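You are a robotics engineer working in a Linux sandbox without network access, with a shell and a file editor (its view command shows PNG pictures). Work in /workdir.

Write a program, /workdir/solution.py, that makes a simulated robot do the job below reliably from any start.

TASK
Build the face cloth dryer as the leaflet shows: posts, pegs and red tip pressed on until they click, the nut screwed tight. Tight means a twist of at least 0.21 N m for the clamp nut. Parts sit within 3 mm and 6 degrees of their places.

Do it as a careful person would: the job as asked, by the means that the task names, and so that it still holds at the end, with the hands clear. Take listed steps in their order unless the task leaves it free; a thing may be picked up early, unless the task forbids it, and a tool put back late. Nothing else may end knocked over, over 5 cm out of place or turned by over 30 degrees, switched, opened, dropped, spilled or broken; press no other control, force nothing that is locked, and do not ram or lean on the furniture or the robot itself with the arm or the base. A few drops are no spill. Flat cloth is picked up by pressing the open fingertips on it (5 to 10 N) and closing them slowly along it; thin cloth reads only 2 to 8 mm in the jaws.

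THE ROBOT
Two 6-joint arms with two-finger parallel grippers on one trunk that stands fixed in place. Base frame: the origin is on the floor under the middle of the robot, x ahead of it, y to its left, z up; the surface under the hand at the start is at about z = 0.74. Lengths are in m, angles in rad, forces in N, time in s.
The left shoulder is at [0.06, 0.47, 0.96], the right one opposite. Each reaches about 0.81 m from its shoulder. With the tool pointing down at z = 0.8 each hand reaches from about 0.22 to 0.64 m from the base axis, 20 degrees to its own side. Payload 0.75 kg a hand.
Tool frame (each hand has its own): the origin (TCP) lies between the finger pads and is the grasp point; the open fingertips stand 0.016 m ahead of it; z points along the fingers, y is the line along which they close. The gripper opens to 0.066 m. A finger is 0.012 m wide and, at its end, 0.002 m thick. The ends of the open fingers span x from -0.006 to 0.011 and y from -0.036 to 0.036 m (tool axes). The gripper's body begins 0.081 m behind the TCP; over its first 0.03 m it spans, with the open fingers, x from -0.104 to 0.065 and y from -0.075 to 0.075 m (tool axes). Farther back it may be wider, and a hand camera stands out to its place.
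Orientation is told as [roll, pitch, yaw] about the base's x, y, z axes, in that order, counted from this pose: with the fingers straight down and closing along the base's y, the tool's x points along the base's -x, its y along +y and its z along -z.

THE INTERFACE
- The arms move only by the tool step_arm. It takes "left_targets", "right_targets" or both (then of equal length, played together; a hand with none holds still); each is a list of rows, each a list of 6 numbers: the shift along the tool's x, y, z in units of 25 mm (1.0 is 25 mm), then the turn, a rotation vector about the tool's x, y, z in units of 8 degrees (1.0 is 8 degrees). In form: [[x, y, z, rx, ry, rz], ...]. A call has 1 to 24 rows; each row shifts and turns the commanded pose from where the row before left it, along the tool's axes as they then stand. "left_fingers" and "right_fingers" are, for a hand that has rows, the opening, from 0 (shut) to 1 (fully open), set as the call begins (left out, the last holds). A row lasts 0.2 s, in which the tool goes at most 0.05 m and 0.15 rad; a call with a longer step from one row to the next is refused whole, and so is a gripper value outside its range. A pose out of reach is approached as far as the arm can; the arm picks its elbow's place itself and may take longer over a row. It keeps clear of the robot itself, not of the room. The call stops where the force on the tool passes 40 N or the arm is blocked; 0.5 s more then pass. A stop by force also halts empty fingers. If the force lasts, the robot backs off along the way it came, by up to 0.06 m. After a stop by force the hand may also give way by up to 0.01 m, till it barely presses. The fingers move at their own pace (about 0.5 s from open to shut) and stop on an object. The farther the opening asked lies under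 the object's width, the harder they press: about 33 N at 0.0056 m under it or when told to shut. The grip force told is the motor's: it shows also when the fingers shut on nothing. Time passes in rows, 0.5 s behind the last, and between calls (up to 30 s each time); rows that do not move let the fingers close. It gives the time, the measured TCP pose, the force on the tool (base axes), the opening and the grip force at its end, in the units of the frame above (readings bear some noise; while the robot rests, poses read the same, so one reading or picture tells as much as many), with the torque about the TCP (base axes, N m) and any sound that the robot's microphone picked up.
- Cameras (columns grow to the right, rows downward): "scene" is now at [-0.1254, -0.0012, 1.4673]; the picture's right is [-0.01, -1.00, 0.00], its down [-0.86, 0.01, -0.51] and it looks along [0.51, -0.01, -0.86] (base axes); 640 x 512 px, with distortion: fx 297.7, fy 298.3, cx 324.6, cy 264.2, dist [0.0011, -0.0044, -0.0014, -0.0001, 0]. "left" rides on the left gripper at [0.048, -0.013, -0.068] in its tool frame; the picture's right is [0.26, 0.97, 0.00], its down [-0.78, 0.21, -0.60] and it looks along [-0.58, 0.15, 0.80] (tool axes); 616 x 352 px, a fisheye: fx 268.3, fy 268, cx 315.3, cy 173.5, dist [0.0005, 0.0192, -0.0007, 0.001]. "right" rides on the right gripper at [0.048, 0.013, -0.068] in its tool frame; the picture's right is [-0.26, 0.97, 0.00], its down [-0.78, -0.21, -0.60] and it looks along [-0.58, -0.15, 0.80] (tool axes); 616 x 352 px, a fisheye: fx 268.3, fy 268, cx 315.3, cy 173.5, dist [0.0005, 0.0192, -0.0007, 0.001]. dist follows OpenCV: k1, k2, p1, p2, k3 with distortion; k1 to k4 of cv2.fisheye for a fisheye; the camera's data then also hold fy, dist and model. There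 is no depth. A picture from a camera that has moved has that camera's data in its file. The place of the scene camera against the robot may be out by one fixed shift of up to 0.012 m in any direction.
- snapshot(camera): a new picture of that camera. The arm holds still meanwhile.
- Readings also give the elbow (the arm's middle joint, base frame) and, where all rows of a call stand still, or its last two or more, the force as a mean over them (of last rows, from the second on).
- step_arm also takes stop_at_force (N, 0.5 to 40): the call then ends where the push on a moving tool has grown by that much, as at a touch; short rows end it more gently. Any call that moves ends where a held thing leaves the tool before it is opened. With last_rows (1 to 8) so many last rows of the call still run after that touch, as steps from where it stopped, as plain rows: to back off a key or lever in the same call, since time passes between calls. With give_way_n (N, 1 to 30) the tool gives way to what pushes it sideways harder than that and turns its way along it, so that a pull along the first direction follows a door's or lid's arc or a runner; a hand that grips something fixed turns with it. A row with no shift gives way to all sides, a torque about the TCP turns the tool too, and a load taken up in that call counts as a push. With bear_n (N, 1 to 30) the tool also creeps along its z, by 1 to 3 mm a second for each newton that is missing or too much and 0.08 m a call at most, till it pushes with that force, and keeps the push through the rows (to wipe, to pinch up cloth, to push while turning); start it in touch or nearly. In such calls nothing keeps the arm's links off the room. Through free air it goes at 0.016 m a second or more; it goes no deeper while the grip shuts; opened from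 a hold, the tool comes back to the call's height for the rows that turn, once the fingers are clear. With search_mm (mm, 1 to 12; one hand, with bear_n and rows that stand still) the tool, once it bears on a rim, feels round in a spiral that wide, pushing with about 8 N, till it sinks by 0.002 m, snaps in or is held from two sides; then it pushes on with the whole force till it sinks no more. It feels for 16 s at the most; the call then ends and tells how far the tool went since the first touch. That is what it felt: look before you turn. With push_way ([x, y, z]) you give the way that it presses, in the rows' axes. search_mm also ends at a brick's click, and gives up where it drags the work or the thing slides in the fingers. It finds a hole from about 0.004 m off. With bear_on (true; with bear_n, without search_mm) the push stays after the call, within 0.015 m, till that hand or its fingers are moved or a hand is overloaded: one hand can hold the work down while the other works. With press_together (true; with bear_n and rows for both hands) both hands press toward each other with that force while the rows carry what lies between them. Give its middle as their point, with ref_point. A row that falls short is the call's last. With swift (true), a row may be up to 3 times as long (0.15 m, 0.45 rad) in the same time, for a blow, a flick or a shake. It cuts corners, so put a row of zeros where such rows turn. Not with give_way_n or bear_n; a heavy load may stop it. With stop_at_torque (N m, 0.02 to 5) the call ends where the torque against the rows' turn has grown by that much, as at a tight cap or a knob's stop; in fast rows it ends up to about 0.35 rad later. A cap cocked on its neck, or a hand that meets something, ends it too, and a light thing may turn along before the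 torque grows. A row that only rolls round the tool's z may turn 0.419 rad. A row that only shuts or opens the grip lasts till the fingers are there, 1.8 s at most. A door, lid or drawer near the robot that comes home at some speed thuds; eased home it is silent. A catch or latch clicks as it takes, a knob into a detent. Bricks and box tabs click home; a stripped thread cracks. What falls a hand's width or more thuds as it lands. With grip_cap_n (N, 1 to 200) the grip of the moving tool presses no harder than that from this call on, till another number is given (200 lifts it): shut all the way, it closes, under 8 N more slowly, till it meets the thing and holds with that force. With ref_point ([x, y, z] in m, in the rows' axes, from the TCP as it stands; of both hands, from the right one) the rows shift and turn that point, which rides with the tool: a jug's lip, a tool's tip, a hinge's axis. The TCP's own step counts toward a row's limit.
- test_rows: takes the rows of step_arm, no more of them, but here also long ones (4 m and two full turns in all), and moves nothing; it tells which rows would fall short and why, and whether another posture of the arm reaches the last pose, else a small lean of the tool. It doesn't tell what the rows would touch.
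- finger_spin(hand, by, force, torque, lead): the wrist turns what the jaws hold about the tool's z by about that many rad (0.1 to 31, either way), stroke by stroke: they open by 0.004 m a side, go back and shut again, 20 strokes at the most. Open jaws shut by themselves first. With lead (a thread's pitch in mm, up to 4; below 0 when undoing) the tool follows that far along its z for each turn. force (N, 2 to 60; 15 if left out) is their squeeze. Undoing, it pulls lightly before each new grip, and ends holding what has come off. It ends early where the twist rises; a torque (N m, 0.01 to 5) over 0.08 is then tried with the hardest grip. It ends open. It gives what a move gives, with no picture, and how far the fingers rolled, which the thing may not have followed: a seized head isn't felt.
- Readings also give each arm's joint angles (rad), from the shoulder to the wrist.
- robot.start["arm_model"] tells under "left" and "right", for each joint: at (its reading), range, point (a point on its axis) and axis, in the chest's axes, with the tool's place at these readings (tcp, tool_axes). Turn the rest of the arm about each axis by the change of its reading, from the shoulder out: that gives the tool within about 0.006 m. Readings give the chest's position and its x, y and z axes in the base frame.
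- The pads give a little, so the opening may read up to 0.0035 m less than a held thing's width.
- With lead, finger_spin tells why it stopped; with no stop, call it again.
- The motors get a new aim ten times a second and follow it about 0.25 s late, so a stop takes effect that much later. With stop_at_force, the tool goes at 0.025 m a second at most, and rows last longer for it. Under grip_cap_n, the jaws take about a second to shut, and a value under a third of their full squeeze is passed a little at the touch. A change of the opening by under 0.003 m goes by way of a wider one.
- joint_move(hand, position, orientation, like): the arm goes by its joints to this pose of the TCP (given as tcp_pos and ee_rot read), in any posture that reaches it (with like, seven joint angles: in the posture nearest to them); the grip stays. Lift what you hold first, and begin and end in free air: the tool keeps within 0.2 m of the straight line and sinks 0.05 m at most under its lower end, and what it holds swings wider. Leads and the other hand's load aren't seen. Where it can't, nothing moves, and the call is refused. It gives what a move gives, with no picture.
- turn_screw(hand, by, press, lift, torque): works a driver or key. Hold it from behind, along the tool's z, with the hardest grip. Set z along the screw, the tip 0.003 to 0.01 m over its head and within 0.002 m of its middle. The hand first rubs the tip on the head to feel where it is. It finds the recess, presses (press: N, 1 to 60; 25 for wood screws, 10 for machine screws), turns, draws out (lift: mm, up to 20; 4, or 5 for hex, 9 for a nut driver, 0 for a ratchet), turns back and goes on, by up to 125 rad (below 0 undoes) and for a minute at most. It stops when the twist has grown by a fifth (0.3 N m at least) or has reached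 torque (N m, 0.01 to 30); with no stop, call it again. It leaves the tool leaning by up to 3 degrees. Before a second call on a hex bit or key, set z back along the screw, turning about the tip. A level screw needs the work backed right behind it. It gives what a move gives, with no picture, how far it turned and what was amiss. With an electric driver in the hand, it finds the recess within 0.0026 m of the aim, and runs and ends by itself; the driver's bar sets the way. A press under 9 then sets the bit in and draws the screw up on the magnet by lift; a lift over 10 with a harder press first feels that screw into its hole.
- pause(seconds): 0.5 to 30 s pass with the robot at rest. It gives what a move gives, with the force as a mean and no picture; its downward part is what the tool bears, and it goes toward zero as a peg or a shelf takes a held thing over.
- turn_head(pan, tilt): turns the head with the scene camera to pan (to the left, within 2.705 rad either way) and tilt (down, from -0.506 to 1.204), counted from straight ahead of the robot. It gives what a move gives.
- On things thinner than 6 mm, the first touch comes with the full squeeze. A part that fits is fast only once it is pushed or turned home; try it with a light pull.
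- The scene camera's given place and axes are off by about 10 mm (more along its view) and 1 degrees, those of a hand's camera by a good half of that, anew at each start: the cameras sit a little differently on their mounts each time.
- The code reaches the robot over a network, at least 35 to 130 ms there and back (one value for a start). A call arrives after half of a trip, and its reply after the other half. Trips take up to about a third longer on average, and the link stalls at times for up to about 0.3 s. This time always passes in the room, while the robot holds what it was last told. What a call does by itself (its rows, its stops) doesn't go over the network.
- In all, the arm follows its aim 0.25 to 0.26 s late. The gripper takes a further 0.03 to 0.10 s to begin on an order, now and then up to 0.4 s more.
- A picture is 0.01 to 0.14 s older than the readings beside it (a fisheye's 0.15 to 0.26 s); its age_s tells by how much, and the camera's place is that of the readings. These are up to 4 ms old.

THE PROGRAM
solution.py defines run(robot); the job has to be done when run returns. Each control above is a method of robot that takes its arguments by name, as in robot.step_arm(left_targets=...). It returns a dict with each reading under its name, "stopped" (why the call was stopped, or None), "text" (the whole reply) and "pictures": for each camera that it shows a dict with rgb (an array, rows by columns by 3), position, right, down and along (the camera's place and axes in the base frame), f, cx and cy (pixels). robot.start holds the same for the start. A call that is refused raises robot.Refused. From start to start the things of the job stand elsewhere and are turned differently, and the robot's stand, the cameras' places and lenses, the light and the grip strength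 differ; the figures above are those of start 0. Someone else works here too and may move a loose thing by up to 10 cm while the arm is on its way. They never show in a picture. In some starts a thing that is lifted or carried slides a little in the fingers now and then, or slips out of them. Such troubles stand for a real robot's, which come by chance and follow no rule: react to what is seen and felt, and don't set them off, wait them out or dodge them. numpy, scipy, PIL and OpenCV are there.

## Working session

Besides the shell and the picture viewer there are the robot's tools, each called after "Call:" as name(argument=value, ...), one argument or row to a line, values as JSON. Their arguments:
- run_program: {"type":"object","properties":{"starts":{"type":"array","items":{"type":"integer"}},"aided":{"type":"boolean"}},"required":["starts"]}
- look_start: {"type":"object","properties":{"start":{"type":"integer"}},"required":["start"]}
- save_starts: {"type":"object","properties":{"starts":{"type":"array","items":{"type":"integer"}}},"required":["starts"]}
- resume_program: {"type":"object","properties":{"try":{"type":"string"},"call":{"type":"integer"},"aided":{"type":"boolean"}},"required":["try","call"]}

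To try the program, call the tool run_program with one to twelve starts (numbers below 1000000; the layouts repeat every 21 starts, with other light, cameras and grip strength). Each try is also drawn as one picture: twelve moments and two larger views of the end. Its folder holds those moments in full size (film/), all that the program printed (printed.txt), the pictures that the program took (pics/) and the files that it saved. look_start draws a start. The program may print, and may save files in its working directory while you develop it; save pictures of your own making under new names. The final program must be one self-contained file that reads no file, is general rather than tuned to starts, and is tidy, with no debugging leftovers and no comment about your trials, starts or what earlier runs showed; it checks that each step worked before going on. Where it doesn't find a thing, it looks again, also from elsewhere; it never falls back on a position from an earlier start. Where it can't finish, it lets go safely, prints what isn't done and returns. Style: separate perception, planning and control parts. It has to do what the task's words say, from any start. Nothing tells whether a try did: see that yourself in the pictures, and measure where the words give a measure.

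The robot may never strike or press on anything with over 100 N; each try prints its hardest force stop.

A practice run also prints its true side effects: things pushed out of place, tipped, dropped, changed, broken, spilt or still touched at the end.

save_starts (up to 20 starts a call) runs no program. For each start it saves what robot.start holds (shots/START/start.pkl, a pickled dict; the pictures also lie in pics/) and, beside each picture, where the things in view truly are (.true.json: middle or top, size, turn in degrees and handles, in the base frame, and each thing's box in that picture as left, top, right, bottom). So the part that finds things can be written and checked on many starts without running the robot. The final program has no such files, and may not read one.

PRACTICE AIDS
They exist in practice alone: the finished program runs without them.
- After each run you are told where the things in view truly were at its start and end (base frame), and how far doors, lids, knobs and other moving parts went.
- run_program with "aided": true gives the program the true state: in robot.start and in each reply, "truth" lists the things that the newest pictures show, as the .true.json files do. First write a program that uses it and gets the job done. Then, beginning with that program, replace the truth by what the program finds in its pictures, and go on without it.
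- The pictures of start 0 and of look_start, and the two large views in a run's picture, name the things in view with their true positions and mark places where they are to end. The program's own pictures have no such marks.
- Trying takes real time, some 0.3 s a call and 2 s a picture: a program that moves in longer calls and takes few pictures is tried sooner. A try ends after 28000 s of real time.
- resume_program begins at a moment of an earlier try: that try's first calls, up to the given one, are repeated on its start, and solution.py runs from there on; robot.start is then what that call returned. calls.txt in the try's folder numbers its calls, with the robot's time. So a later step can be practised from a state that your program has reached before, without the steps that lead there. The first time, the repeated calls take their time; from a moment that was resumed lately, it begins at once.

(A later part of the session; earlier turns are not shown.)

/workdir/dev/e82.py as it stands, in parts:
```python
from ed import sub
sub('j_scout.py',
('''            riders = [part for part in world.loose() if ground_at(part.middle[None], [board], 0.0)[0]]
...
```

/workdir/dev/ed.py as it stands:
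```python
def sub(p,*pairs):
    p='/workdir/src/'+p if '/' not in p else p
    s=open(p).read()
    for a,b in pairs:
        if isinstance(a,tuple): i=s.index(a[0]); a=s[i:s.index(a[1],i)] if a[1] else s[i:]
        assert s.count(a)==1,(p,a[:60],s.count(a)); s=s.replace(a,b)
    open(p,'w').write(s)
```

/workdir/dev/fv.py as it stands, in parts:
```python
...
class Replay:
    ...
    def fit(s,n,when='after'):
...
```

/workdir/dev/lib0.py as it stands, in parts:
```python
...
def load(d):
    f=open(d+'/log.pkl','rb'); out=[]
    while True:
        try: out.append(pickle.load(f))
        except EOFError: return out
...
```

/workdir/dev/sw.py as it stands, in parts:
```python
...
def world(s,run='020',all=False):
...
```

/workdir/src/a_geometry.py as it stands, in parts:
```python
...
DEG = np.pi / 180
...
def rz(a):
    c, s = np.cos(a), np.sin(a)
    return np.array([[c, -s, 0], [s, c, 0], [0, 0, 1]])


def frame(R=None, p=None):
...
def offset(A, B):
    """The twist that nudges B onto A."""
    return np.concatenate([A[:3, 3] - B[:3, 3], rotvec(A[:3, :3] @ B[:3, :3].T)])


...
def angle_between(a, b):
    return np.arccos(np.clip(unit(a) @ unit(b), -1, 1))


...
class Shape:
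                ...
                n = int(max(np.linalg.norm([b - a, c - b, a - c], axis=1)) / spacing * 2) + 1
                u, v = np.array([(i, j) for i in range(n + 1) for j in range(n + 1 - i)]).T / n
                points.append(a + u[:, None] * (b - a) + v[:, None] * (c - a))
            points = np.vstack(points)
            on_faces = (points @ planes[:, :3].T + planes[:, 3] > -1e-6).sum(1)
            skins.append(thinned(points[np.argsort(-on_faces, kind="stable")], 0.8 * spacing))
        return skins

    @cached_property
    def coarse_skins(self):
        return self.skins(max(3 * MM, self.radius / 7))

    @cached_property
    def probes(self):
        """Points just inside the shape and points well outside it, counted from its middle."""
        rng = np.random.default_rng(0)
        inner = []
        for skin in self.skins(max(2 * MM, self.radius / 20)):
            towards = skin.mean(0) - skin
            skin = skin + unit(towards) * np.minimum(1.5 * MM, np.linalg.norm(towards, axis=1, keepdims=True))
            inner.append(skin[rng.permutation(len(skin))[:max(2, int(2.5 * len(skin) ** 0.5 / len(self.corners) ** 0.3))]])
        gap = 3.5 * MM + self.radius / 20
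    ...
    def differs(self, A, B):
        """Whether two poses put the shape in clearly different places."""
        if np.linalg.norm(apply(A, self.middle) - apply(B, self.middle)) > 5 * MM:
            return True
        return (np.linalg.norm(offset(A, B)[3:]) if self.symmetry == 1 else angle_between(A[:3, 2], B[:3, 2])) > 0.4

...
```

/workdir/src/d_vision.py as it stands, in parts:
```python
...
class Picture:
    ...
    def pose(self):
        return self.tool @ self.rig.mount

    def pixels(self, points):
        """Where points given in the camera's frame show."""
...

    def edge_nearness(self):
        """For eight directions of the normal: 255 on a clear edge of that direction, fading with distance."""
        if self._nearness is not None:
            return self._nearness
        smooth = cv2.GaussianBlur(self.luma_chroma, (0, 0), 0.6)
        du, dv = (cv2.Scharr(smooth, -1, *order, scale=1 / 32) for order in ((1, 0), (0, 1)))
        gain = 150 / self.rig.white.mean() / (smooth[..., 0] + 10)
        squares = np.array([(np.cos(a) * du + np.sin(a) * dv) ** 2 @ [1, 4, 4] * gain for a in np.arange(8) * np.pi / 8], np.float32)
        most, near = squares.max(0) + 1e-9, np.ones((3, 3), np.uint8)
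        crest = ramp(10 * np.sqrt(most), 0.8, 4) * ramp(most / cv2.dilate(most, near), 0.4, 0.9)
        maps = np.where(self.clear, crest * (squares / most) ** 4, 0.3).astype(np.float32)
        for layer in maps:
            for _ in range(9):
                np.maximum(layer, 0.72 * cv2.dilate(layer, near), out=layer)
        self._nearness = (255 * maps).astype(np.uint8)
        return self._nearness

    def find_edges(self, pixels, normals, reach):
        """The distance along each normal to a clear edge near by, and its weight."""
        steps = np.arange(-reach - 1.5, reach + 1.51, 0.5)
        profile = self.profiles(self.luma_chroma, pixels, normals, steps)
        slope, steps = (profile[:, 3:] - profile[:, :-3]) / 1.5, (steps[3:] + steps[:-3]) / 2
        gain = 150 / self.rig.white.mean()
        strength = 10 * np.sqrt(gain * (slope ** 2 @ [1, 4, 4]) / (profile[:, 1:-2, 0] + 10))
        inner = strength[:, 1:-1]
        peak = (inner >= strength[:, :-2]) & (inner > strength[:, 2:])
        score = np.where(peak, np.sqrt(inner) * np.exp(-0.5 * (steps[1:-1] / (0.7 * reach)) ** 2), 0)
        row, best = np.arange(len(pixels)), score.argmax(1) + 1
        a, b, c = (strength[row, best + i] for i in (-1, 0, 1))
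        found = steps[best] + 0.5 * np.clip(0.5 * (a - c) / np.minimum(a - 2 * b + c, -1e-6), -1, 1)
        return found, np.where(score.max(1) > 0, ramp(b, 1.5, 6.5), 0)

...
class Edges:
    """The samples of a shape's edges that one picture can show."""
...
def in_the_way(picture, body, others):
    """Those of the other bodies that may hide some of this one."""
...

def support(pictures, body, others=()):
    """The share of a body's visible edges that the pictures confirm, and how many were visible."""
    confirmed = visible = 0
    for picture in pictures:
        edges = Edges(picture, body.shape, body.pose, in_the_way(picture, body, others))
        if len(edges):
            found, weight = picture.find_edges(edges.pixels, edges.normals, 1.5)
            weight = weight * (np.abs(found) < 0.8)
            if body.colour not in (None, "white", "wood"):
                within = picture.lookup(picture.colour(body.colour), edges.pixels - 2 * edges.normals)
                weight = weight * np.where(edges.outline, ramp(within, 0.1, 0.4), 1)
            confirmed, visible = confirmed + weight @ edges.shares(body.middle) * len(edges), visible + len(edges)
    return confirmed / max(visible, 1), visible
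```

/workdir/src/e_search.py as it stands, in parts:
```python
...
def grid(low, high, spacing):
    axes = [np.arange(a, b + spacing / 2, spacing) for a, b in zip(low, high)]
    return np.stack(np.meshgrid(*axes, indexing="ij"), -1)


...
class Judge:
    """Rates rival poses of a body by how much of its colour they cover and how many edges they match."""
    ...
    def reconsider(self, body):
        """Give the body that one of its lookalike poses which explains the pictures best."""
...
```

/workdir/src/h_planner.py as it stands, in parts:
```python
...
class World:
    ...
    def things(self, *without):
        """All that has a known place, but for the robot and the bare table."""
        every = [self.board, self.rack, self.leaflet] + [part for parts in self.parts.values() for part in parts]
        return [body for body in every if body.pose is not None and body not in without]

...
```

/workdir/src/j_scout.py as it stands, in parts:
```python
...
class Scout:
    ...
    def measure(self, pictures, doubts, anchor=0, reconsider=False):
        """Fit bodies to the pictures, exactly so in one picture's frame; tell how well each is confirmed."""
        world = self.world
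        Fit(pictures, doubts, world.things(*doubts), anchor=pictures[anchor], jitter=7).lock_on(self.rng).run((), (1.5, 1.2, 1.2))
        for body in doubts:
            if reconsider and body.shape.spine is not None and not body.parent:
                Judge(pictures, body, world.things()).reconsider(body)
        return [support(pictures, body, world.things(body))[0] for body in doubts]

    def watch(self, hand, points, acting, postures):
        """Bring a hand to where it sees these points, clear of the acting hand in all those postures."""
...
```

```bash
cd /workdir; ls shots | tr '\n' ' '; ls shots/6 shots/6/pics; python -c "
import json,glob
d=json.load(open(glob.glob('shots/6/pics/*scene*.true.json')[0])); 
for t in (d if isinstance(d,list) else d['things']): print({k:v for k,v in t.items() if k!='box'})" | cut -c1-220 | head -30; sed -n '/^class Judge/,/^class Finder/p' src/e_search.py
```

```text
0 1 10 11 12 13 14 15 16 17 18 19 2 3 4 5 6 7 8 9 shots/6:
pics
start.pkl

shots/6/pics:
000_left.json
000_left.png
000_left.true.json
000_right.json
000_right.png
000_right.true.json
000_scene.json
000_scene.png
000_scene.true.json
{'name': 'dryer foot', 'centre': [0.454, 0.017, 0.758], 'size': [0.17, 0.17, 0.036], 'yaw': -92.0, 'tilt': 0, 'foot_top_z': [0.74, 0.776]}
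{'name': 'drip dish', 'centre': [0.599, 0.411, 0.757], 'size': [0.14, 0.14, 0.018], 'yaw': -92.0, 'tilt': 0, 'foot_top_z': [0.748, 0.766]}
{'name': 'arm hub', 'centre': [0.636, 0.016, 0.758], 'size': [0.084, 0.084, 0.036], 'yaw': 139.0, 'tilt': 0, 'foot_top_z': [0.74, 0.776]}
{'name': 'dryer arm', 'centre': [0.333, -0.252, 0.766], 'size': [0.106, 0.01, 0.037], 'yaw': -90.0, 'tilt': 0, 'foot_top_z': [0.748, 0.785]}
{'name': 'dryer arm', 'centre': [0.309, 0.0, 0.745], 'size': [0.106, 0.01, 0.037], 'yaw': 73.0, 'tilt': 90, 'foot_top_z': [0.74, 0.75]}
{'name': 'dryer arm', 'centre': [0.424, -0.244, 0.753], 'size': [0.106, 0.01, 0.037], 'yaw': -176.0, 'tilt': 90, 'foot_top_z': [0.748, 0.758]}
{'name': 'dryer arm', 'centre': [0.325, -0.125, 0.745], 'size': [0.106, 0.01, 0.037], 'yaw': 90.0, 'tilt': 90, 'foot_top_z': [0.74, 0.75]}
{'name': 'dryer arm', 'centre': [0.512, -0.153, 0.748], 'size': [0.106, 0.01, 0.037], 'yaw': 24.0, 'tilt': 70, 'foot_top_z': [0.735, 0.762]}
{'name': 'dryer arm', 'centre': [0.593, -0.252, 0.766], 'size': [0.106, 0.01, 0.037], 'yaw': -90.0, 'tilt': 0, 'foot_top_z': [0.748, 0.785]}
{'name': 'hub cover', 'centre': [0.501, 0.201, 0.756], 'size': [0.08, 0.08, 0.016], 'yaw': -94.0, 'tilt': 0, 'foot_top_z': [0.748, 0.764]}
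{'name': 'short post', 'centre': [0.427, 0.42, 0.814], 'size': [0.019, 0.022, 0.133], 'yaw': -91.0, 'tilt': 0, 'foot_top_z': [0.748, 0.881]}
{'name': 'post coupler', 'centre': [0.554, 0.303, 0.767], 'size': [0.036, 0.036, 0.038], 'yaw': 29.0, 'tilt': 0, 'foot_top_z': [0.748, 0.786]}
{'name': 'threaded post', 'centre': [0.427, 0.36, 0.829], 'size': [0.019, 0.022, 0.162], 'yaw': -91.0, 'tilt': 0, 'foot_top_z': [0.748, 0.91]}
{'name': 'hanging peg', 'centre': [0.623, -0.36, 0.753], 'size': [0.031, 0.015, 0.064], 'yaw': 138.0, 'tilt': 90, 'foot_top_z': [0.746, 0.761]}
{'name': 'hanging peg', 'centre': [0.29, -0.441, 0.75], 'size': [0.031, 0.015, 0.064], 'yaw': 42.0, 'tilt': 80, 'foot_top_z': [0.734, 0.766]}
{'name': 'hanging peg', 'centre': [0.412, -0.462, 0.75], 'size': [0.031, 0.015, 0.064], 'yaw': -51.0, 'tilt': 98, 'foot_top_z': [0.738, 0.762]}
class Judge:
    """Rates rival poses of a body by how much of its colour they cover and how many edges they match."""

    def __init__(self, pictures, body, others):
        self.pictures, self.others, self.gains = pictures, [other for other in others if other is not body], []
        near = [other for other in self.others if np.linalg.norm(other.middle - body.middle) < 0.25]
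        for picture in pictures if body.colour else ():
            shows = picture.colour(body.colour)
            alike = covered(picture, [other for other in near if other.colour == body.colour], 0)
            before = covered(picture, [other for other in in_the_way(picture, body, near) if not behind(picture, other, body)])
            self.gains.append((picture, (shows * ~alike - (1 - shows) * ~before) * picture.clear))

    def coverage(self, trials):
        totals = np.array([sum(gain[covered(picture, [trial], 0)].sum() for picture, gain in self.gains) for trial in trials])
        return totals / max(totals.max(), 1)

    def merits(self, trials):
        return self.coverage(trials) + [support(self.pictures, trial, self.others)[0] for trial in trials]

    def reconsider(self, body):
        """Give the body that one of its lookalike poses which explains the pictures best."""
        trials = [body.moved(body.pose @ change) for change in body.shape.lookalikes]
        best = trials[:1] + [trials[1 + i] for i in np.argsort(-self.coverage(trials)[1:])[:3]]
        for trial in best[1:]:
            Fit(self.pictures, {trial: spread(3, 8)}, self.others, steady=True).run((), (3, 2, 1.5, 1.2))
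        body.pose = best[np.argmax(self.merits(best) + 0.03 * np.eye(len(best))[0])].pose


def behind(picture, body, other):
    eye = picture.pose[:3, 3]
    return np.linalg.norm(body.middle - eye) > np.linalg.norm(other.middle - eye) + body.shape.radius


def find_boards(picture, table, size=(317 * MM, 266 * MM), cell=4 * MM):
    """Frames at the middles of the two wooden boards, the left one first; None if not both show."""
    peaks = []
    plane = grid([-0.45, -0.9, 0], [0.45, 0.9, 0], cell)[:, :, 0]
    inner, outer = (tuple(int((side + grown) / cell) | 1 for side in size[::-1]) for grown in (0, 0.04))
    for yaw in np.arange(-30, 31, 1.5) * DEG:
        points = apply(frame(rz(yaw), (0.55, 0, table + 8 * MM)), plane)
        pixels = picture.project(points.reshape(-1, 3)).reshape(*plane.shape[:2], 2)
        gain = (picture.lookup(picture.colour("wood"), pixels) - picture.lookup(picture.colour("table"), pixels))
        gain = gain * picture.lookup(picture.clear, pixels)
        within, around = (cv2.boxFilter(gain, -1, box, normalize=False) for box in (inner, outer))
        score = within / np.prod(inner) - (around - within) / (np.prod(outer) - np.prod(inner))
        for _ in range(2):
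            best = np.unravel_index(score.argmax(), score.shape)
            peaks.append((score[best], frame(rz(yaw), points[best])))
            score[:, max(best[1] - inner[0], 0):best[1] + inner[0]] = -1
    peaks.sort(key=lambda peak: -peak[0])
    second = next(peak for peak in peaks if np.linalg.norm((peak[1] - peaks[0][1])[:3, 3]) > size[1])
    return sorted([peaks[0][1], second[1]], key=lambda T: -T[1, 3]) if second[0] > 0.6 else None


def find_leaflet(picture, shape, table, rack):
    """The pose behind the rack at which the card's face best covers white, with bare table round it."""
    _, y1, z1 = shape.high
    slope = shape.corners[0][shape.corners[0][:, 2].argmax(), 0] / z1
    face = np.array([[z * slope, y, z] for z in np.linspace(0.01, z1 / 2, 5) for y in np.linspace(0.01 - y1, y1 - 0.01, 15)])
    around = np.array([[-0.012, y, 0] for y in np.linspace(-y1, y1, 20)] +
                      [[x, side * (y1 + 0.03), 0] for x in np.linspace(0, 0.06, 5) for side in (1, -1)])
    white, places = picture.colour("white"), grid([0.3, -0.2, 0], [0.5, 0.08, 0], 6 * MM).reshape(-1, 3)
    places = places + [*rack[:2, 3], table]
    best = (0, None)
    for yaw in np.arange(-14, 15, 2) * DEG:
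        share = [picture.lookup(white, picture.project((places[:, None] + probes @ rz(yaw).T).reshape(-1, 3)))
                 .reshape(len(places), -1).mean(1) for probes in (face, around)]
        score = share[0] - 0.5 * share[1]
        if score.max() > best[0]:
            best = (score.max(), frame(rz(yaw), places[score.argmax()]))
    return best[1]


def find_table_edge(pictures, guess, span):
    """A frame on the table's edge, with its x pointing into the table, from one that is roughly so."""
    plane = grid([-0.1, span[0], 0], [0.1, span[1], 0], 2 * MM)[:, ::10, 0]
    shows, sees = np.zeros(plane.shape[:2]), np.full(plane.shape[:2], 1e-3)
    for picture in pictures:
        pixels = picture.project(apply(guess, plane.reshape(-1, 3))).reshape(*plane.shape[:2], 2)
        shade = picture.lookup(picture.luma_chroma[..., 0], pixels) / picture.rig.white.mean()
        sees += picture.lookup(picture.clear, pixels)
        shows += picture.lookup(picture.clear, pixels) * ramp(shade, 0.4, 0.7)
    total = np.cumsum(shows / sees, 0)
    step = (total[16:] - 2 * total[8:-8] + total[:-16]) / 8 * (sees[:-16] > 0.5)
    x, y, _ = plane[step.argmax(0) + 8, np.arange(plane.shape[1])][step.max(0) > 0.4].T
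    if len(x) < 6:
        return None
    slope = theilslopes(x, y)[0]
    return guess @ frame(rz(-slope), (np.median(x - slope * y), 0, 0))


class Finder:
```

```bash
cd /workdir/dev; cat > t80.py <<'E'
from fv import *
import json
def truth(start):
    d=json.load(open('/workdir/shots/%d/pics/000_scene.true.json'%start)); d=d if isinstance(d,list) else d['things']
    m={'dryer foot':'foot','post coupler':'coupler','arm hub':'hub'}
    return {m[t['name']]:t for t in d if t['name'] in m}
def curve(pics,body,others):
    turns=np.arange(0,60,3)*DEG; out=[]; cnt=[]
    for t in turns:
        tot=n=0
        for p in pics:
            e=Edges(p,body.shape,body.pose@frame(rz(t)),in_the_way(p,body,others))
            rim=body.shape.kind[e.index]==1
            if rim.sum()<6: continue
            px,nr=e.pixels[rim],e.normals[rim]
            tot+=oriented(p,px,nr)*len(px); n+=len(px)
        out.append(tot/max(n,1)); cnt.append(n)
    return turns,np.array(out),np.mean(cnt)
def oriented(p,px,nr):
    if not hasattr(p,'_g'):
        sm=cv2.GaussianBlur(p.luma_chroma,(0,0),0.6); p._g=[cv2.Scharr(sm,-1,*o,scale=1/32) for o in ((1,0),(0,1))]
    best=0
    at=(px[None]+np.array([(a,b) for a in (-.8,0,.8) for b in (-.8,0,.8)])[:,None]).astype(np.float32)
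    du,dv=(cv2.remap(g,at[...,0],at[...,1],cv2.INTER_LINEAR) for g in p._g)
    a=((du*nr[:,:1]+dv*nr[:,1:])**2)@[1,4,4]; tot=(du**2+dv**2)@[1,4,4]+1e-6
    s=np.tanh(np.sqrt(tot)/4)*(a/tot)**6
    return s.mean(1).max()
if __name__=='__main__':
  for run in sys.argv[1:]:
    R=Replay(run); T=truth(int(run.split('start')[1])); last=None; k=0
    for f in R.F:
        names=[f['after']['parts'][i][0] for i in f['doubts']]
        if not set(names)&{'foot','coupler','hub'}: continue
        k=k+1 if names==last else 0; last=names
        if k>2: continue
        f,pics,bodies=R.fit(f['n'])
        for b in bodies:
            if b.name in T:
                y=np.degrees(np.arctan2(*b.pose[1::-1,0])); t,c,n=curve(pics,b,R.B.world.things(b))
                un=np.linalg.norm(b.middle-T[b.name]['centre'])<0.02
                print(run[-1],f['n'],b.name,'J' if b.parent else '-',names[0][:5],len(pics),'n%3d'%n,'fit %2.0f best %2.0f'%(y%60,(y+np.degrees(t[c.argmax()]))%60),'true %2.0f'%(T[b.name]['yaw']%60) if un else '       ','now %.2f max %.2f min %.2f'%(c[0],c.max(),c.min()))
E
python t80.py 025_start4 025_start5 025_start6
```

```text
4 147 foot - foot 1 n 30 fit 33 best 30 true 32 now 0.96 max 0.97 min 0.26
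4 162 foot - foot 1 n 30 fit 34 best 28         now 0.86 max 0.94 min 0.23
4 165 foot - foot 1 n 30 fit 34 best 28         now 0.90 max 0.95 min 0.25
4 207 foot - dish 1 n  0 fit 30 best 30         now 0.00 max 0.00 min 0.00
4 209 foot - dish 1 n  0 fit 30 best 30         now 0.00 max 0.00 min 0.00
4 220 foot - dish 1 n 30 fit 30 best 33         now 0.84 max 0.85 min 0.30
4 235 foot - short 2 n 51 fit 30 best 30         now 0.84 max 0.84 min 0.42
4 238 foot - short 2 n 43 fit 31 best 28         now 0.76 max 0.77 min 0.39
4 248 foot - short 2 n  0 fit 32 best 32         now 0.00 max 0.00 min 0.00
4 253 coupler - coupl 1 n 36 fit  0 best  0 true  1 now 0.98 max 0.98 min 0.25
4 266 coupler - coupl 2 n 31 fit 30 best 33         now 0.87 max 0.89 min 0.17
4 269 coupler - coupl 2 n 30 fit 32 best 32         now 0.87 max 0.87 min 0.16
4 282 coupler - coupl 2 n 66 fit 32 best 32         now 0.83 max 0.83 min 0.45
4 299 coupler J threa 2 n 72 fit 30 best 30         now 0.89 max 0.89 min 0.44
4 302 coupler J threa 2 n 59 fit 31 best 31         now 0.83 max 0.83 min 0.40
4 314 coupler J threa 2 n  0 fit 31 best 31         now 0.00 max 0.00 min 0.00
4 318 hub - hub 1 n179 fit 36 best 36 true 37 now 0.91 max 0.91 min 0.16
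4 331 hub - hub 2 n231 fit 31 best 31         now 0.86 max 0.86 min 0.33
4 334 hub - hub 2 n304 fit 30 best 30         now 0.86 max 0.86 min 0.30
4 338 hub - hub 2 n325 fit 29 best 29         now 0.88 max 0.88 min 0.25
4 368 hub J arm 2 n171 fit 28 best 28         now 0.66 max 0.66 min 0.30
4 371 hub J arm 2 n171 fit 28 best 28         now 0.68 max 0.68 min 0.32
4 380 hub J arm 2 n176 fit 30 best 30         now 0.64 max 0.64 min 0.31
5 77 foot - foot 1 n 30 fit 59 best 38 true 38 now 0.43 max 0.97 min 0.35
5 91 foot - foot 1 n 30 fit 45 best 39         now 0.77 max 0.93 min 0.36
5 95 foot - foot 1 n 30 fit 41 best 38         now 0.85 max 0.88 min 0.23
5 151 foot - dish 2 n 26 fit 40 best 13         now 0.58 max 0.72 min 0.53
5 154 foot - dish 2 n  0 fit 40 best 40         now 0.00 max 0.00 min 0.00
5 164 foot - dish 2 n 13 fit 40 best  7         now 0.61 max 0.81 min 0.54
5 195 foot - short 2 n 44 fit 41 best 44         now 0.74 max 0.74 min 0.45
5 198 foot - short 2 n 40 fit 42 best 45         now 0.70 max 0.71 min 0.53
5 209 foot - short 2 n  0 fit 42 best 42         now 0.00 max 0.00 min 0.00
5 214 coupler - coupl 1 n 36 fit 23 best  2 true  2 now 0.38 max 0.95 min 0.31
5 229 coupler - coupl 2 n 36 fit 43 best 22         now 0.29 max 0.94 min 0.22
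5 232 coupler - coupl 2 n 36 fit 41 best 20         now 0.32 max 0.94 min 0.23
5 240 coupler - coupl 2 n 36 fit 42 best 24         now 0.40 max 0.94 min 0.22
5 285 coupler J threa 2 n 36 fit 40 best 34         now 0.85 max 0.88 min 0.57
5 288 coupler J threa 2 n 36 fit 40 best 37         now 0.83 max 0.85 min 0.57
5 300 coupler J threa 2 n  0 fit 37 best 37         now 0.00 max 0.00 min 0.00
5 305 hub - hub 1 n191 fit 31 best 31 true 31 now 0.88 max 0.88 min 0.17
5 316 hub - hub 2 n136 fit 40 best 40         now 0.94 max 0.94 min 0.17
5 319 hub - hub 2 n224 fit 38 best 38         now 0.81 max 0.81 min 0.37
5 324 hub - hub 2 n299 fit 38 best 38         now 0.81 max 0.81 min 0.30
5 376 hub J arm 1 n 62 fit 38 best 38         now 0.85 max 0.85 min 0.06
5 378 hub J arm 1 n 60 fit 38 best 38         now 0.78 max 0.78 min 0.14
5 385 hub J arm 1 n 63 fit 39 best 39         now 0.85 max 0.85 min 0.15
6 97 foot - foot 1 n 30 fit 17 best 29 true 28 now 0.64 max 0.98 min 0.29
6 112 foot - foot 1 n 30 fit  9 best 30         now 0.30 max 0.89 min 0.26
6 116 foot - foot 1 n 30 fit  6 best 30         now 0.22 max 0.88 min 0.18
6 189 foot - dish 1 n  0 fit 15 best 15         now 0.00 max 0.00 min 0.00
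6 191 foot - dish 1 n  0 fit 15 best 15         now 0.00 max 0.00 min 0.00
6 201 foot - dish 1 n 30 fit 17 best 32         now 0.37 max 0.83 min 0.17
6 219 foot - short 2 n 42 fit 20 best 29         now 0.52 max 0.60 min 0.44
6 222 foot - short 2 n 27 fit 20 best 11         now 0.45 max 0.57 min 0.41
6 229 foot - short 2 n 26 fit 19 best  7         now 0.51 max 0.54 min 0.43
6 306 coupler - coupl 1 n 36 fit 55 best 31 true 29 now 0.32 max 0.96 min 0.25
6 318 coupler - coupl 2 n 36 fit 25 best  1         now 0.22 max 0.87 min 0.17
6 321 coupler - coupl 2 n 36 fit 26 best  5         now 0.23 max 0.85 min 0.16
6 329 coupler - coupl 2 n 36 fit 26 best  2         now 0.18 max 0.90 min 0.17
6 501 coupler - coupl 1 n 36 fit  2 best 38         now 0.32 max 0.92 min 0.28
6 507 coupler - coupl 1 n 36 fit  1 best 40         now 0.36 max 0.95 min 0.28
6 518 coupler - coupl 2 n 35 fit 27 best  6         now 0.24 max 0.92 min 0.18
6 521 coupler - coupl 2 n 66 fit 25 best  4         now 0.43 max 0.78 min 0.41
6 531 coupler - coupl 2 n 31 fit 27 best  3         now 0.22 max 0.89 min 0.18
6 689 coupler - coupl 1 n 36 fit  1 best 31         now 0.26 max 0.96 min 0.24
6 694 coupler - coupl 1 n 36 fit 59 best 32         now 0.25 max 0.96 min 0.25
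6 706 coupler - coupl 2 n 33 fit 27 best 60         now 0.18 max 0.93 min 0.18
6 709 coupler - coupl 2 n 33 fit 26 best 59         now 0.17 max 0.93 min 0.17
6 719 coupler - coupl 2 n 33 fit 26 best 59         now 0.22 max 0.93 min 0.20
6 885 coupler - coupl 1 n 36 fit  0 best 39         now 0.41 max 0.96 min 0.30
6 891 coupler - coupl 1 n 36 fit 60 best 42         now 0.38 max 0.96 min 0.28
6 900 coupler - coupl 2 n 34 fit 26 best  8         now 0.32 max 0.94 min 0.18
6 903 coupler - coupl 2 n 34 fit 25 best  7         now 0.32 max 0.93 min 0.18
6 913 coupler - coupl 2 n 32 fit 27 best  6         now 0.29 max 0.87 min 0.18
```

```bash
cd /workdir/dev; cat ed.py; python - <<'E'
from ed import sub
sub('d_vision.py',
('''    def find_edges(self, pixels, normals, reach):''','''    def alignment(self, pixels, normals):
        """How well edges of the picture run through these pixels and across their normals, from 0 to 1."""
        at = (pixels + grid([-0.8, -0.8, 0], [0.81, 0.81, 0], 0.8).reshape(-1, 1, 3)[..., :2]).astype(np.float32)
        du, dv = (cv2.remap(slope, at[..., 0], at[..., 1], cv2.INTER_LINEAR) for slope in self.slopes)
        across, total = (du * normals[:, :1] + dv * normals[:, 1:]) ** 2 @ [1, 4, 4], (du ** 2 + dv ** 2) @ [1, 4, 4] + 1e-6
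        return (np.tanh(np.sqrt(total) / 4) * (across / total) ** 6).mean(1).max()

    def find_edges(self, pixels, normals, reach):'''),
('''        smooth = cv2.GaussianBlur(self.luma_chroma, (0, 0), 0.6)
        du, dv = (cv2.Scharr(smooth, -1, *order, scale=1 / 32) for order in ((1, 0), (0, 1)))
        gain = 150 / self.rig.white.mean() / (smooth[..., 0] + 10)
''','''        du, dv = self.slopes
        gain = 150 / self.rig.white.mean() / (cv2.GaussianBlur(self.luma_chroma[..., 0], (0, 0), 0.6) + 10)
'''),
('''    def edge_nearness(self):''','''    @cached_property
    def slopes(self):
        smooth = cv2.GaussianBlur(self.luma_chroma, (0, 0), 0.6)
        return [cv2.Scharr(smooth, -1, *order, scale=1 / 32) for order in ((1, 0), (0, 1))]

    def edge_nearness(self):'''),
('''def support(pictures, body, others=()):''','''def turn_of_holes(pictures, body, others):
    """By how much a body with six-sided holes is turned from its pose, where a picture shows that plainly; else 0."""
    turns, plainest = np.arange(0, 60, 4) * DEG, (0.45, 0.0)
    for picture in pictures:
        blockers, scores = in_the_way(picture, body, others), []
        for turn in turns:
            edges = Edges(picture, body.shape, body.pose @ frame(rz(turn)), blockers)
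            rim = body.shape.kind[edges.index] == 1
            if rim.sum() < 18:
                break
            scores.append(picture.alignment(edges.pixels[rim], edges.normals[rim]))
        else:
            phase = np.angle((scores - np.min(scores)) ** 3 @ np.exp(6j * turns))
            plainest = max(plainest, (np.ptp(scores) * (max(scores) > 0.75), phase / 6))
    return plainest[1]


def support(pictures, body, others=()):'''))
sub('j_scout.py',
('''                Judge(pictures, body, world.things()).reconsider(body)
''','''                Judge(pictures, body, world.things()).reconsider(body)
            if body.shape.symmetry == 6:
                body.pose = body.pose @ frame(rz(turn_of_holes(pictures, body, world.things(body))))
'''))
sub('a_geometry.py',
('''        return (np.linalg.norm(offset(A, B)[3:]) if self.symmetry == 1 else angle_between(A[:3, 2], B[:3, 2])) > 0.4''',
'''        turn = np.linalg.norm(offset(A, B)[3:]) if self.symmetry else angle_between(A[:3, 2], B[:3, 2])
        return turn > (0.15 if self.symmetry == 6 else 0.4)'''))
E
grep -n "def grid" -A6 ../src/a_geometry.py
cat > t81.py <<'E'
from t80 import *
for run in sys.argv[1:]:
    R=Replay(run); T=truth(int(run.split('start')[1])); last=None; k=0; out={}
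    for f in R.F:
        names=[f['after']['parts'][i][0] for i in f['doubts']]
        if not set(names)&{'foot','coupler','hub'}: continue
        k=k+1 if names==last else 0; last=names
        if k>2: continue
        f,pics,bodies=R.fit(f['n'])
        for b in bodies:
            if b.name in T:
                y=np.degrees(np.arctan2(*b.pose[1::-1,0])); t=np.degrees(turn_of_holes(pics,b,R.B.world.things(b)))
                out.setdefault(b.name,[]).append('%d:%.0f>%s'%(f['n'],y%60,'%.0f'%((y+t)%60) if t else '-'))
    for k in out: print(run,k,'true',T[k]['yaw']%60,*out[k][:14])
E
python t81.py 025_start2 025_start4 025_start5 025_start6; python jn.py 025_start4 arm; python jn.py 025_start5 arm
```

```text
def sub(p,*pairs):
    p='/workdir/src/'+p if '/' not in p else p
    s=open(p).read()
    for a,b in pairs:
        if isinstance(a,tuple): i=s.index(a[0]); a=s[i:s.index(a[1],i)] if a[1] else s[i:]
        assert s.count(a)==1,(p,a[:60],s.count(a)); s=s.replace(a,b)
    open(p,'w').write(s)
025_start2 foot true 30.0 76:41>31 89:34>33 94:33>33 957:35>- 960:35>- 974:35>- 990:35>- 992:34>- 1001:34>-
025_start2 coupler true 11.0 1005:14>12 1018:35>32 1021:34>32 1033:33>32 1049:33>- 1052:32>- 1062:32>-
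025_start2 hub true 9.0 1077:10>9 1088:31>31 1091:30>30 1097:30>31
025_start4 foot true 32.0 147:33>31 162:34>29 165:34>29 207:30>- 209:30>- 220:30>34 235:30>29 238:31>- 248:32>-
025_start4 coupler true 1.0 253:0>1 266:30>31 269:32>32 282:32>32 299:30>31 302:31>32 314:31>-
025_start4 hub true 37.0 318:36>36 331:31>31 334:30>30 338:29>29 368:28>- 371:28>- 380:30>-
025_start5 foot true 38.0 77:59>38 91:45>38 95:41>38 151:40>- 154:40>- 164:40>- 195:41>- 198:42>- 209:42>-
025_start5 coupler true 2.0 214:23>2 229:43>22 232:41>21 240:42>24 285:40>- 288:40>- 300:37>-
025_start5 hub true 31.0 305:31>31 316:40>40 319:38>38 324:38>38 376:38>37 378:38>37 385:39>38
025_start6 foot true 28.0 97:17>28 112:9>32 116:6>32 189:15>- 191:15>- 201:17>32 219:20>- 222:20>- 229:19>-
025_start6 coupler true 29.0 306:55>30 318:25>2 321:26>3 329:26>2 501:2>38 507:1>39 518:27>6 521:25>4 531:27>4 689:1>32 694:59>32 706:27>59 709:26>59 719:26>59
025_start4
  374 arm (.75 .7) H-0.1,0.1,20.3 T0.2,0.3,15.8 |4: 1.0,-0.0,14.6 |9: 1.2,0.8,12.8
  382 arm (.7 .65) H-0.5,-0.3,20.2 T-0.4,-0.3,15.1 |4: 1.0,0.1,14.4 |9: 2.2,0.4,12.2
  389 arm (.73 .73) H0.0,0.1,18.2 T0.4,0.1,14.9 |4: 1.8,-0.3,14.2 |9: 2.2,0.0,12.5
  398 arm (.73 .74) H0.1,-0.1,18.9 T-0.1,0.0,17.0 |4: 0.8,0.2,14.6 |9: 1.4,0.5,13.1
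  406 arm (.67 .72) H0.5,0.5,19.6 T0.4,0.3,15.8 |4: 1.0,0.4,14.6 |9: 2.2,0.3,13.1
  414 arm (.71 .73) H-0.1,0.1,19.2 T-0.2,0.3,15.5 |4: 1.5,-0.4,14.8 |9: 2.6,0.1,12.5 !!the arm does not go in
  429 arm (.75 .81) H0.0,-0.4,20.0 T0.8,-0.4,15.4 |4: 1.8,0.1,14.5 |9: 2.7,1.0,11.6 |4: 3.1,1.3,11.9 |8: 4.3,1.4,7.7 |8: 5.4,3.1,4.7 |8: 6.4,2.9,3.0 |13: 6.4,3.5,-0.8 => True 0.9,0.8,3.0
   |4: 1.1,0.3,-0.6 |8: 1.6,0.1,-1.6 => True 0.8,0.2,0.7
  478 arm (.63 .84) H-0.2,0.4,18.6 T1.1,-0.2,14.8 |4: 1.3,-0.3,5.3 |4: 1.0,0.7,-1.4 |8: 1.7,1.4,-2.3 => True 0.4,0.0,0.6
025_start5
  380 arm (.66 .69) H0.2,-0.6,19.5 T-0.8,-0.6,16.1 |4: 0.5,-1.8,15.2 |9: 1.5,-2.0,14.9
  389 arm (.86 .78) H-0.6,0.3,20.2 T-0.7,-0.2,16.8 |4: 0.2,-0.6,16.7 |9: 1.0,-0.7,16.2
  395 arm (.81 .77) H0.2,0.1,20.1 T0.2,-0.0,17.8 |4: 0.8,-0.7,17.3 |9: 1.4,-1.3,17.1
  402 arm (.88 .7) H0.0,-0.4,20.0 T0.5,-0.4,16.3 |4: 1.0,-0.5,16.0 |9: 2.1,-1.0,15.3
  409 arm (.88 .72) H0.3,0.4,19.0 T0.2,0.2,16.4 |4: 0.7,-0.7,16.1 |9: 1.7,-1.0,15.6
  418 arm (.83 .77) H0.5,0.2,19.1 T-0.9,-0.3,16.1 |4: 0.8,-1.0,15.0 |9: 2.3,-2.5,14.5 !!the arm does not go in
   !!the fingers missed the arm
  484 arm (.64 .64) H-0.3,0.2,18.7 T0.3,0.5,15.4 |4: 0.5,-1.6,8.1 |4: 1.4,-1.0,-0.3 |8: 1.2,-1.2,-0.7 => True 0.9,0.5,1.3
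  532 arm (.75 .79) H-0.2,-0.1,20.5 T0.1,-0.3,15.0 |4: -0.0,-1.5,6.0 |4: 0.3,-1.0,-0.7 |8: 0.2,-1.3,-1.1 => True 1.0,0.3,0.5
```

```bash
cd /workdir/dev; awk -F'[][ ]' '$2>=345 && $2<=392' ../runs/025_start4/notes.txt | cut -c1-170; awk -F'[][ ]' '$2>=420 && $2<=482' ../runs/025_start4/notes.txt | cut -c1-170;  python fv.py 025_start4 371 380 387 w=110 z=440 'at=[0,0,-10]' c=4 g=0.9; cp ../v/a.png ../v/b.png;  python fv.py 025_start4 371 380 w=110 z=440 'at=[0,0,-10]' c=4 g=0.9 raw=1
```

```text
[349 573s 75c]   joint [0.84 0.8 ] [ 0.4 -1.3 -0.7  0.1 -0.1  0.1] [ 0.7 -1.6  0.4  0.2 -0.   0.6] astray [ 0.1  0.3  0.1 -0.1  0.4 -0.4]
[349 573s 75c]   RESULT hub True clicks 0 [ 0.1  0.3  0.1 -0.1  0.4 -0.4]
[349 573s 75c] CHECK hub1
[349 573s 78c]  pick arm 1.69 right [[0.87, 0.33], [0.87, 0.33], [0.87, 0.33]]
[351 581s 79c]   look arm 0.91 [-0.2  0.2  0.6  0.2 -0.6  0.1]
[357 588s 79c]   grip arm right miss [-0.7  0.3  0.9] width 9.1/9.9
[358 590s 79c]   direct 1.56 handover 2.50
[368 613s 80c]   joint [0.71 0.73] [-0.2 -1.1  0.8  0.9  3.2  2.1] [ 0.4 -2.2  0.7  0.2  0.2  0.4] astray [-0.9 -1.9 31.3  3.3 -0.3  1.5]
[371 615s 80c]   joint [0.75 0.7 ] [ 0.2  0.   0.  -0.1  1.4  0.9] [ 0.   1.3 -0.2 -0.5 -0.4 -0. ] astray [-2.4 -2.1 21.5  2.1 -0.8  1. ]
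[374 618s 80c]   hover   [-0.1  0.1 20.3  0.2 -0.5 -0.2]
[375 619s 80c]   touch   [ 0.2  0.3 15.8  0.5 -0.4 -0.2]
[376 622s 80c]   push  4 [ 1.  -0.  14.6 -0.3  0.8  0.3]
[377 625s 80c]   push  9 [ 1.2  0.8 12.8  0.   1.1  0.4]
[380 626s 80c]   joint [0.7  0.65] [-0.7 -0.2  0.6 -0.7 -1.6 -0.4] [ 0.8 -0.5  0.5 -0.2 -0.5  2.1] astray [-2.9 -1.5 23.  -0.7  0.3 -2.4]
[382 629s 80c]   hover   [-0.5 -0.3 20.2 -0.1  0.1  0.1]
[383 630s 80c]   touch   [-0.4 -0.3 15.1  0.  -0.  -0. ]
[384 633s 80c]   push  4 [ 1.   0.1 14.4 -0.3  1.1  0.5]
[385 636s 80c]   push  9 [ 2.2  0.4 12.2 -0.1  1.7  0.5]
[388 637s 81c]   joint [0.73 0.73] [ 0.6 -0.1 -0.3 -0.   3.  -0. ] [-0.2 -0.5 -0.   0.3  0.3  1.2] astray [-2.7 -1.9 20.5  2.8  0.3 -1. ]
[389 638s 81c]   hover   [ 0.   0.1 18.2  0.2 -0.2  0.2]
[390 640s 81c]   touch   [ 0.4  0.1 14.9  0.4  0.1  0.2]
[391 643s 81c]   push  4 [ 1.8 -0.3 14.2 -0.3  1.1  0.2]
[392 646s 81c]   push  9 [ 2.2  0.  12.5  0.   1.6  0.4]
[424 694s 83c]   joint [0.71 0.79] [ 0.4 -0.8  0.   0.1 -0.8 -1.8] [ 1.  -0.6  1.6 -0.2  0.5 -1.2] astray [-3.5 -0.4 33.9 -1.2 -0.3 -0.6]
[427 695s 83c]   joint [0.75 0.81] [-0.3  0.4 -0.2  0.2  1.1  0.7] [-1.   0.8 -1.6 -0.3 -0.3  0.1] astray [ 0.3 -2.2 25.5  1.5 -0.8  1.1]
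[429 697s 83c]   hover   [ 0.  -0.4 20.  -0.1 -0.   0. ]
[430 699s 83c]   touch   [ 0.8 -0.4 15.4 -0.2  0.   0.1]
[431 702s 83c]   push  4 [ 1.8  0.1 14.5 -0.3  1.2  0.2]
[432 705s 83c]   push  9 [ 2.7  1.  11.6 -0.1  1.9  0.6]
[433 708s 83c]   push  4 [ 3.1  1.3 11.9 -1.   1.2  0.6]
[434 711s 83c]   push  8 [ 4.3  1.4  7.7 -0.4  1.6  0.8]
[435 714s 83c]   push  8 [ 5.4  3.1  4.7 -0.7  1.8  0.9]
[436 717s 83c]   push  8 [ 6.4  2.9  3.  -0.5  2.   1.2]
[437 720s 83c]   push 13 [ 6.4  3.5 -0.8 -0.3  1.3  1.4]
[442 724s 84c]   joint [0.8  0.77] [ 2.3 -3.2  1.1 -1.7  2.  -0.2] [ 1.   0.2  0.4 -0.3 -0.5  0.8] astray [0.9 0.8 3.  2.1 2.6 0.4]
[442 724s 84c]   RESULT arm True clicks 0 [0.9 0.8 3.  2.1 2.6 0.4]
[445 728s 84c]   grip arm right miss [0.5 0.6 0.1] width 8.8/9.9
[446 731s 84c]   push  4 [ 1.1  0.3 -0.6  0.1  0.5  0.3]
[447 734s 84c]   push  8 [ 1.6  0.1 -1.6 -0.1  0.6  0.3]
[452 738s 84c]   joint [0.79 0.78] [ 0.2 -1.2  1.4 -1.2  2.  -1.6] [ 0.5 -1.   0.4 -0.7 -0.   0.1] astray [ 0.8  0.2  0.7  1.9  1.6 -1.3]
[452 738s 84c]   RESULT arm True clicks 0 [ 0.8  0.2  0.7  1.9  1.6 -1.3]
[452 738s 84c] CHECK arm1
[452 738s 85c]  pick arm 1.97 right [[1.94, 0.33], [1.55, 0.33], [1.55, 0.33]]
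[461 766s 92c]   look arm 0.73 [-0.4 -0.3  0.4  1.  -0.2  0.2]
[466 772s 92c]   grip arm right miss [-0.2  0.5  0.2] width 8.6/9.9
[467 774s 92c]   direct 1.59 handover 2.53
[473 786s 93c]   joint [0.68 0.88] [-2.3 -2.2  1.7  0.4  2.1  0.9] [-2.2  3.4  0.1  1.2  0.2 -0.7] astray [ 2.5 -2.6 37.5 -2.  -0.8  2.2]
[476 788s 93c]   joint [0.63 0.84] [ 0.1 -0.2 -0.1  0.   3.4 -0.3] [ 0.1 -0.3 -0.4 -0.3  0.7 -0.9] astray [-1.2 -0.6 22.6 -2.6  0.1  0.9]
[478 790s 93c]   hover   [-0.2  0.4 18.6 -0.2 -0.3 -0. ]
[479 792s 93c]   touch   [ 1.1 -0.2 14.8  0.1 -0.3  0.4]
[480 794s 93c]   push  4 [ 1.3 -0.3  5.3 -0.2 -1.2  0.2]
[481 798s 93c]   push  4 [ 1.   0.7 -1.4  0.  -0.3  0. ]
[482 801s 93c]   push  8 [ 1.7  1.4 -2.3  0.  -0.5 -0.3]Traceback (most recent call last):
  File "/workdir/dev/fv.py", line 29, in <module>
    f,pics,bodies=R.fit(n,'before' if o.get('redo') else o.get('when','after'))
                  ~~~~~^^^^^^^^^^^^^^^^^^^^^^^^^^^^^^^^^^^^^^^^^^^^^^^^^^^^^^^^
  File "/workdir/dev/fv.py", line 18, in fit
    f=next(f for f in s.F if f['n']==n); restore(s.B,f[when]); H=s.B.world.hands; pics=[]
StopIteration
```

View /workdir/v/b.png

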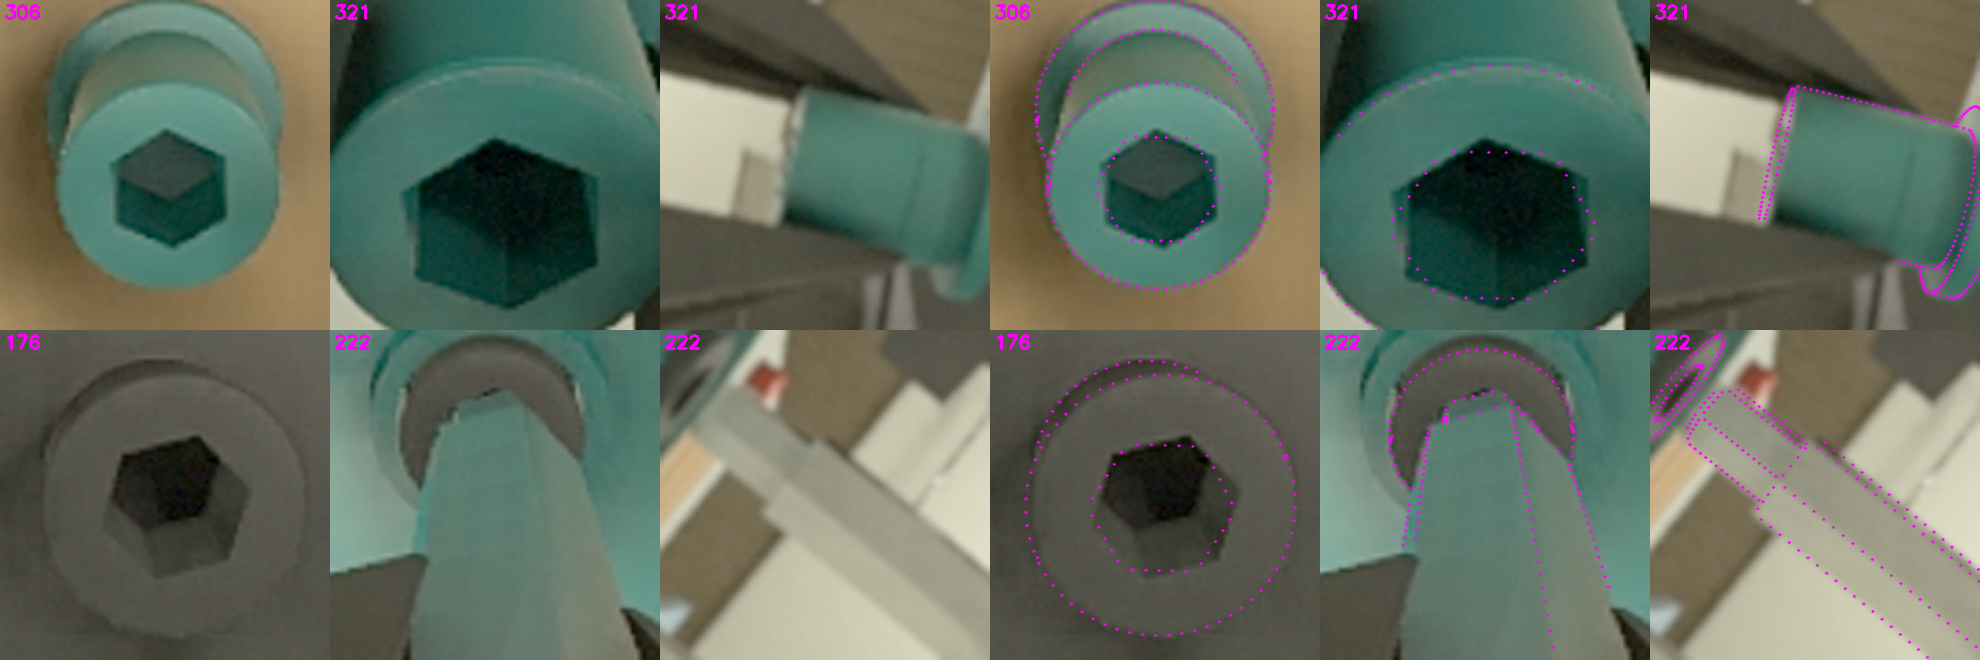

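```bash
cd /workdir/dev; python fv.py 025_start4 371 380 388 476 w=130 z=440 'at=[0,0,-6]' c=4 g=0.9; cp ../v/a.png ../v/b.png;  python fv.py 025_start4 380 w=130 z=600 'at=[0,0,-6]' c=4 g=0.9 raw=1
```

```text
(no output)
```

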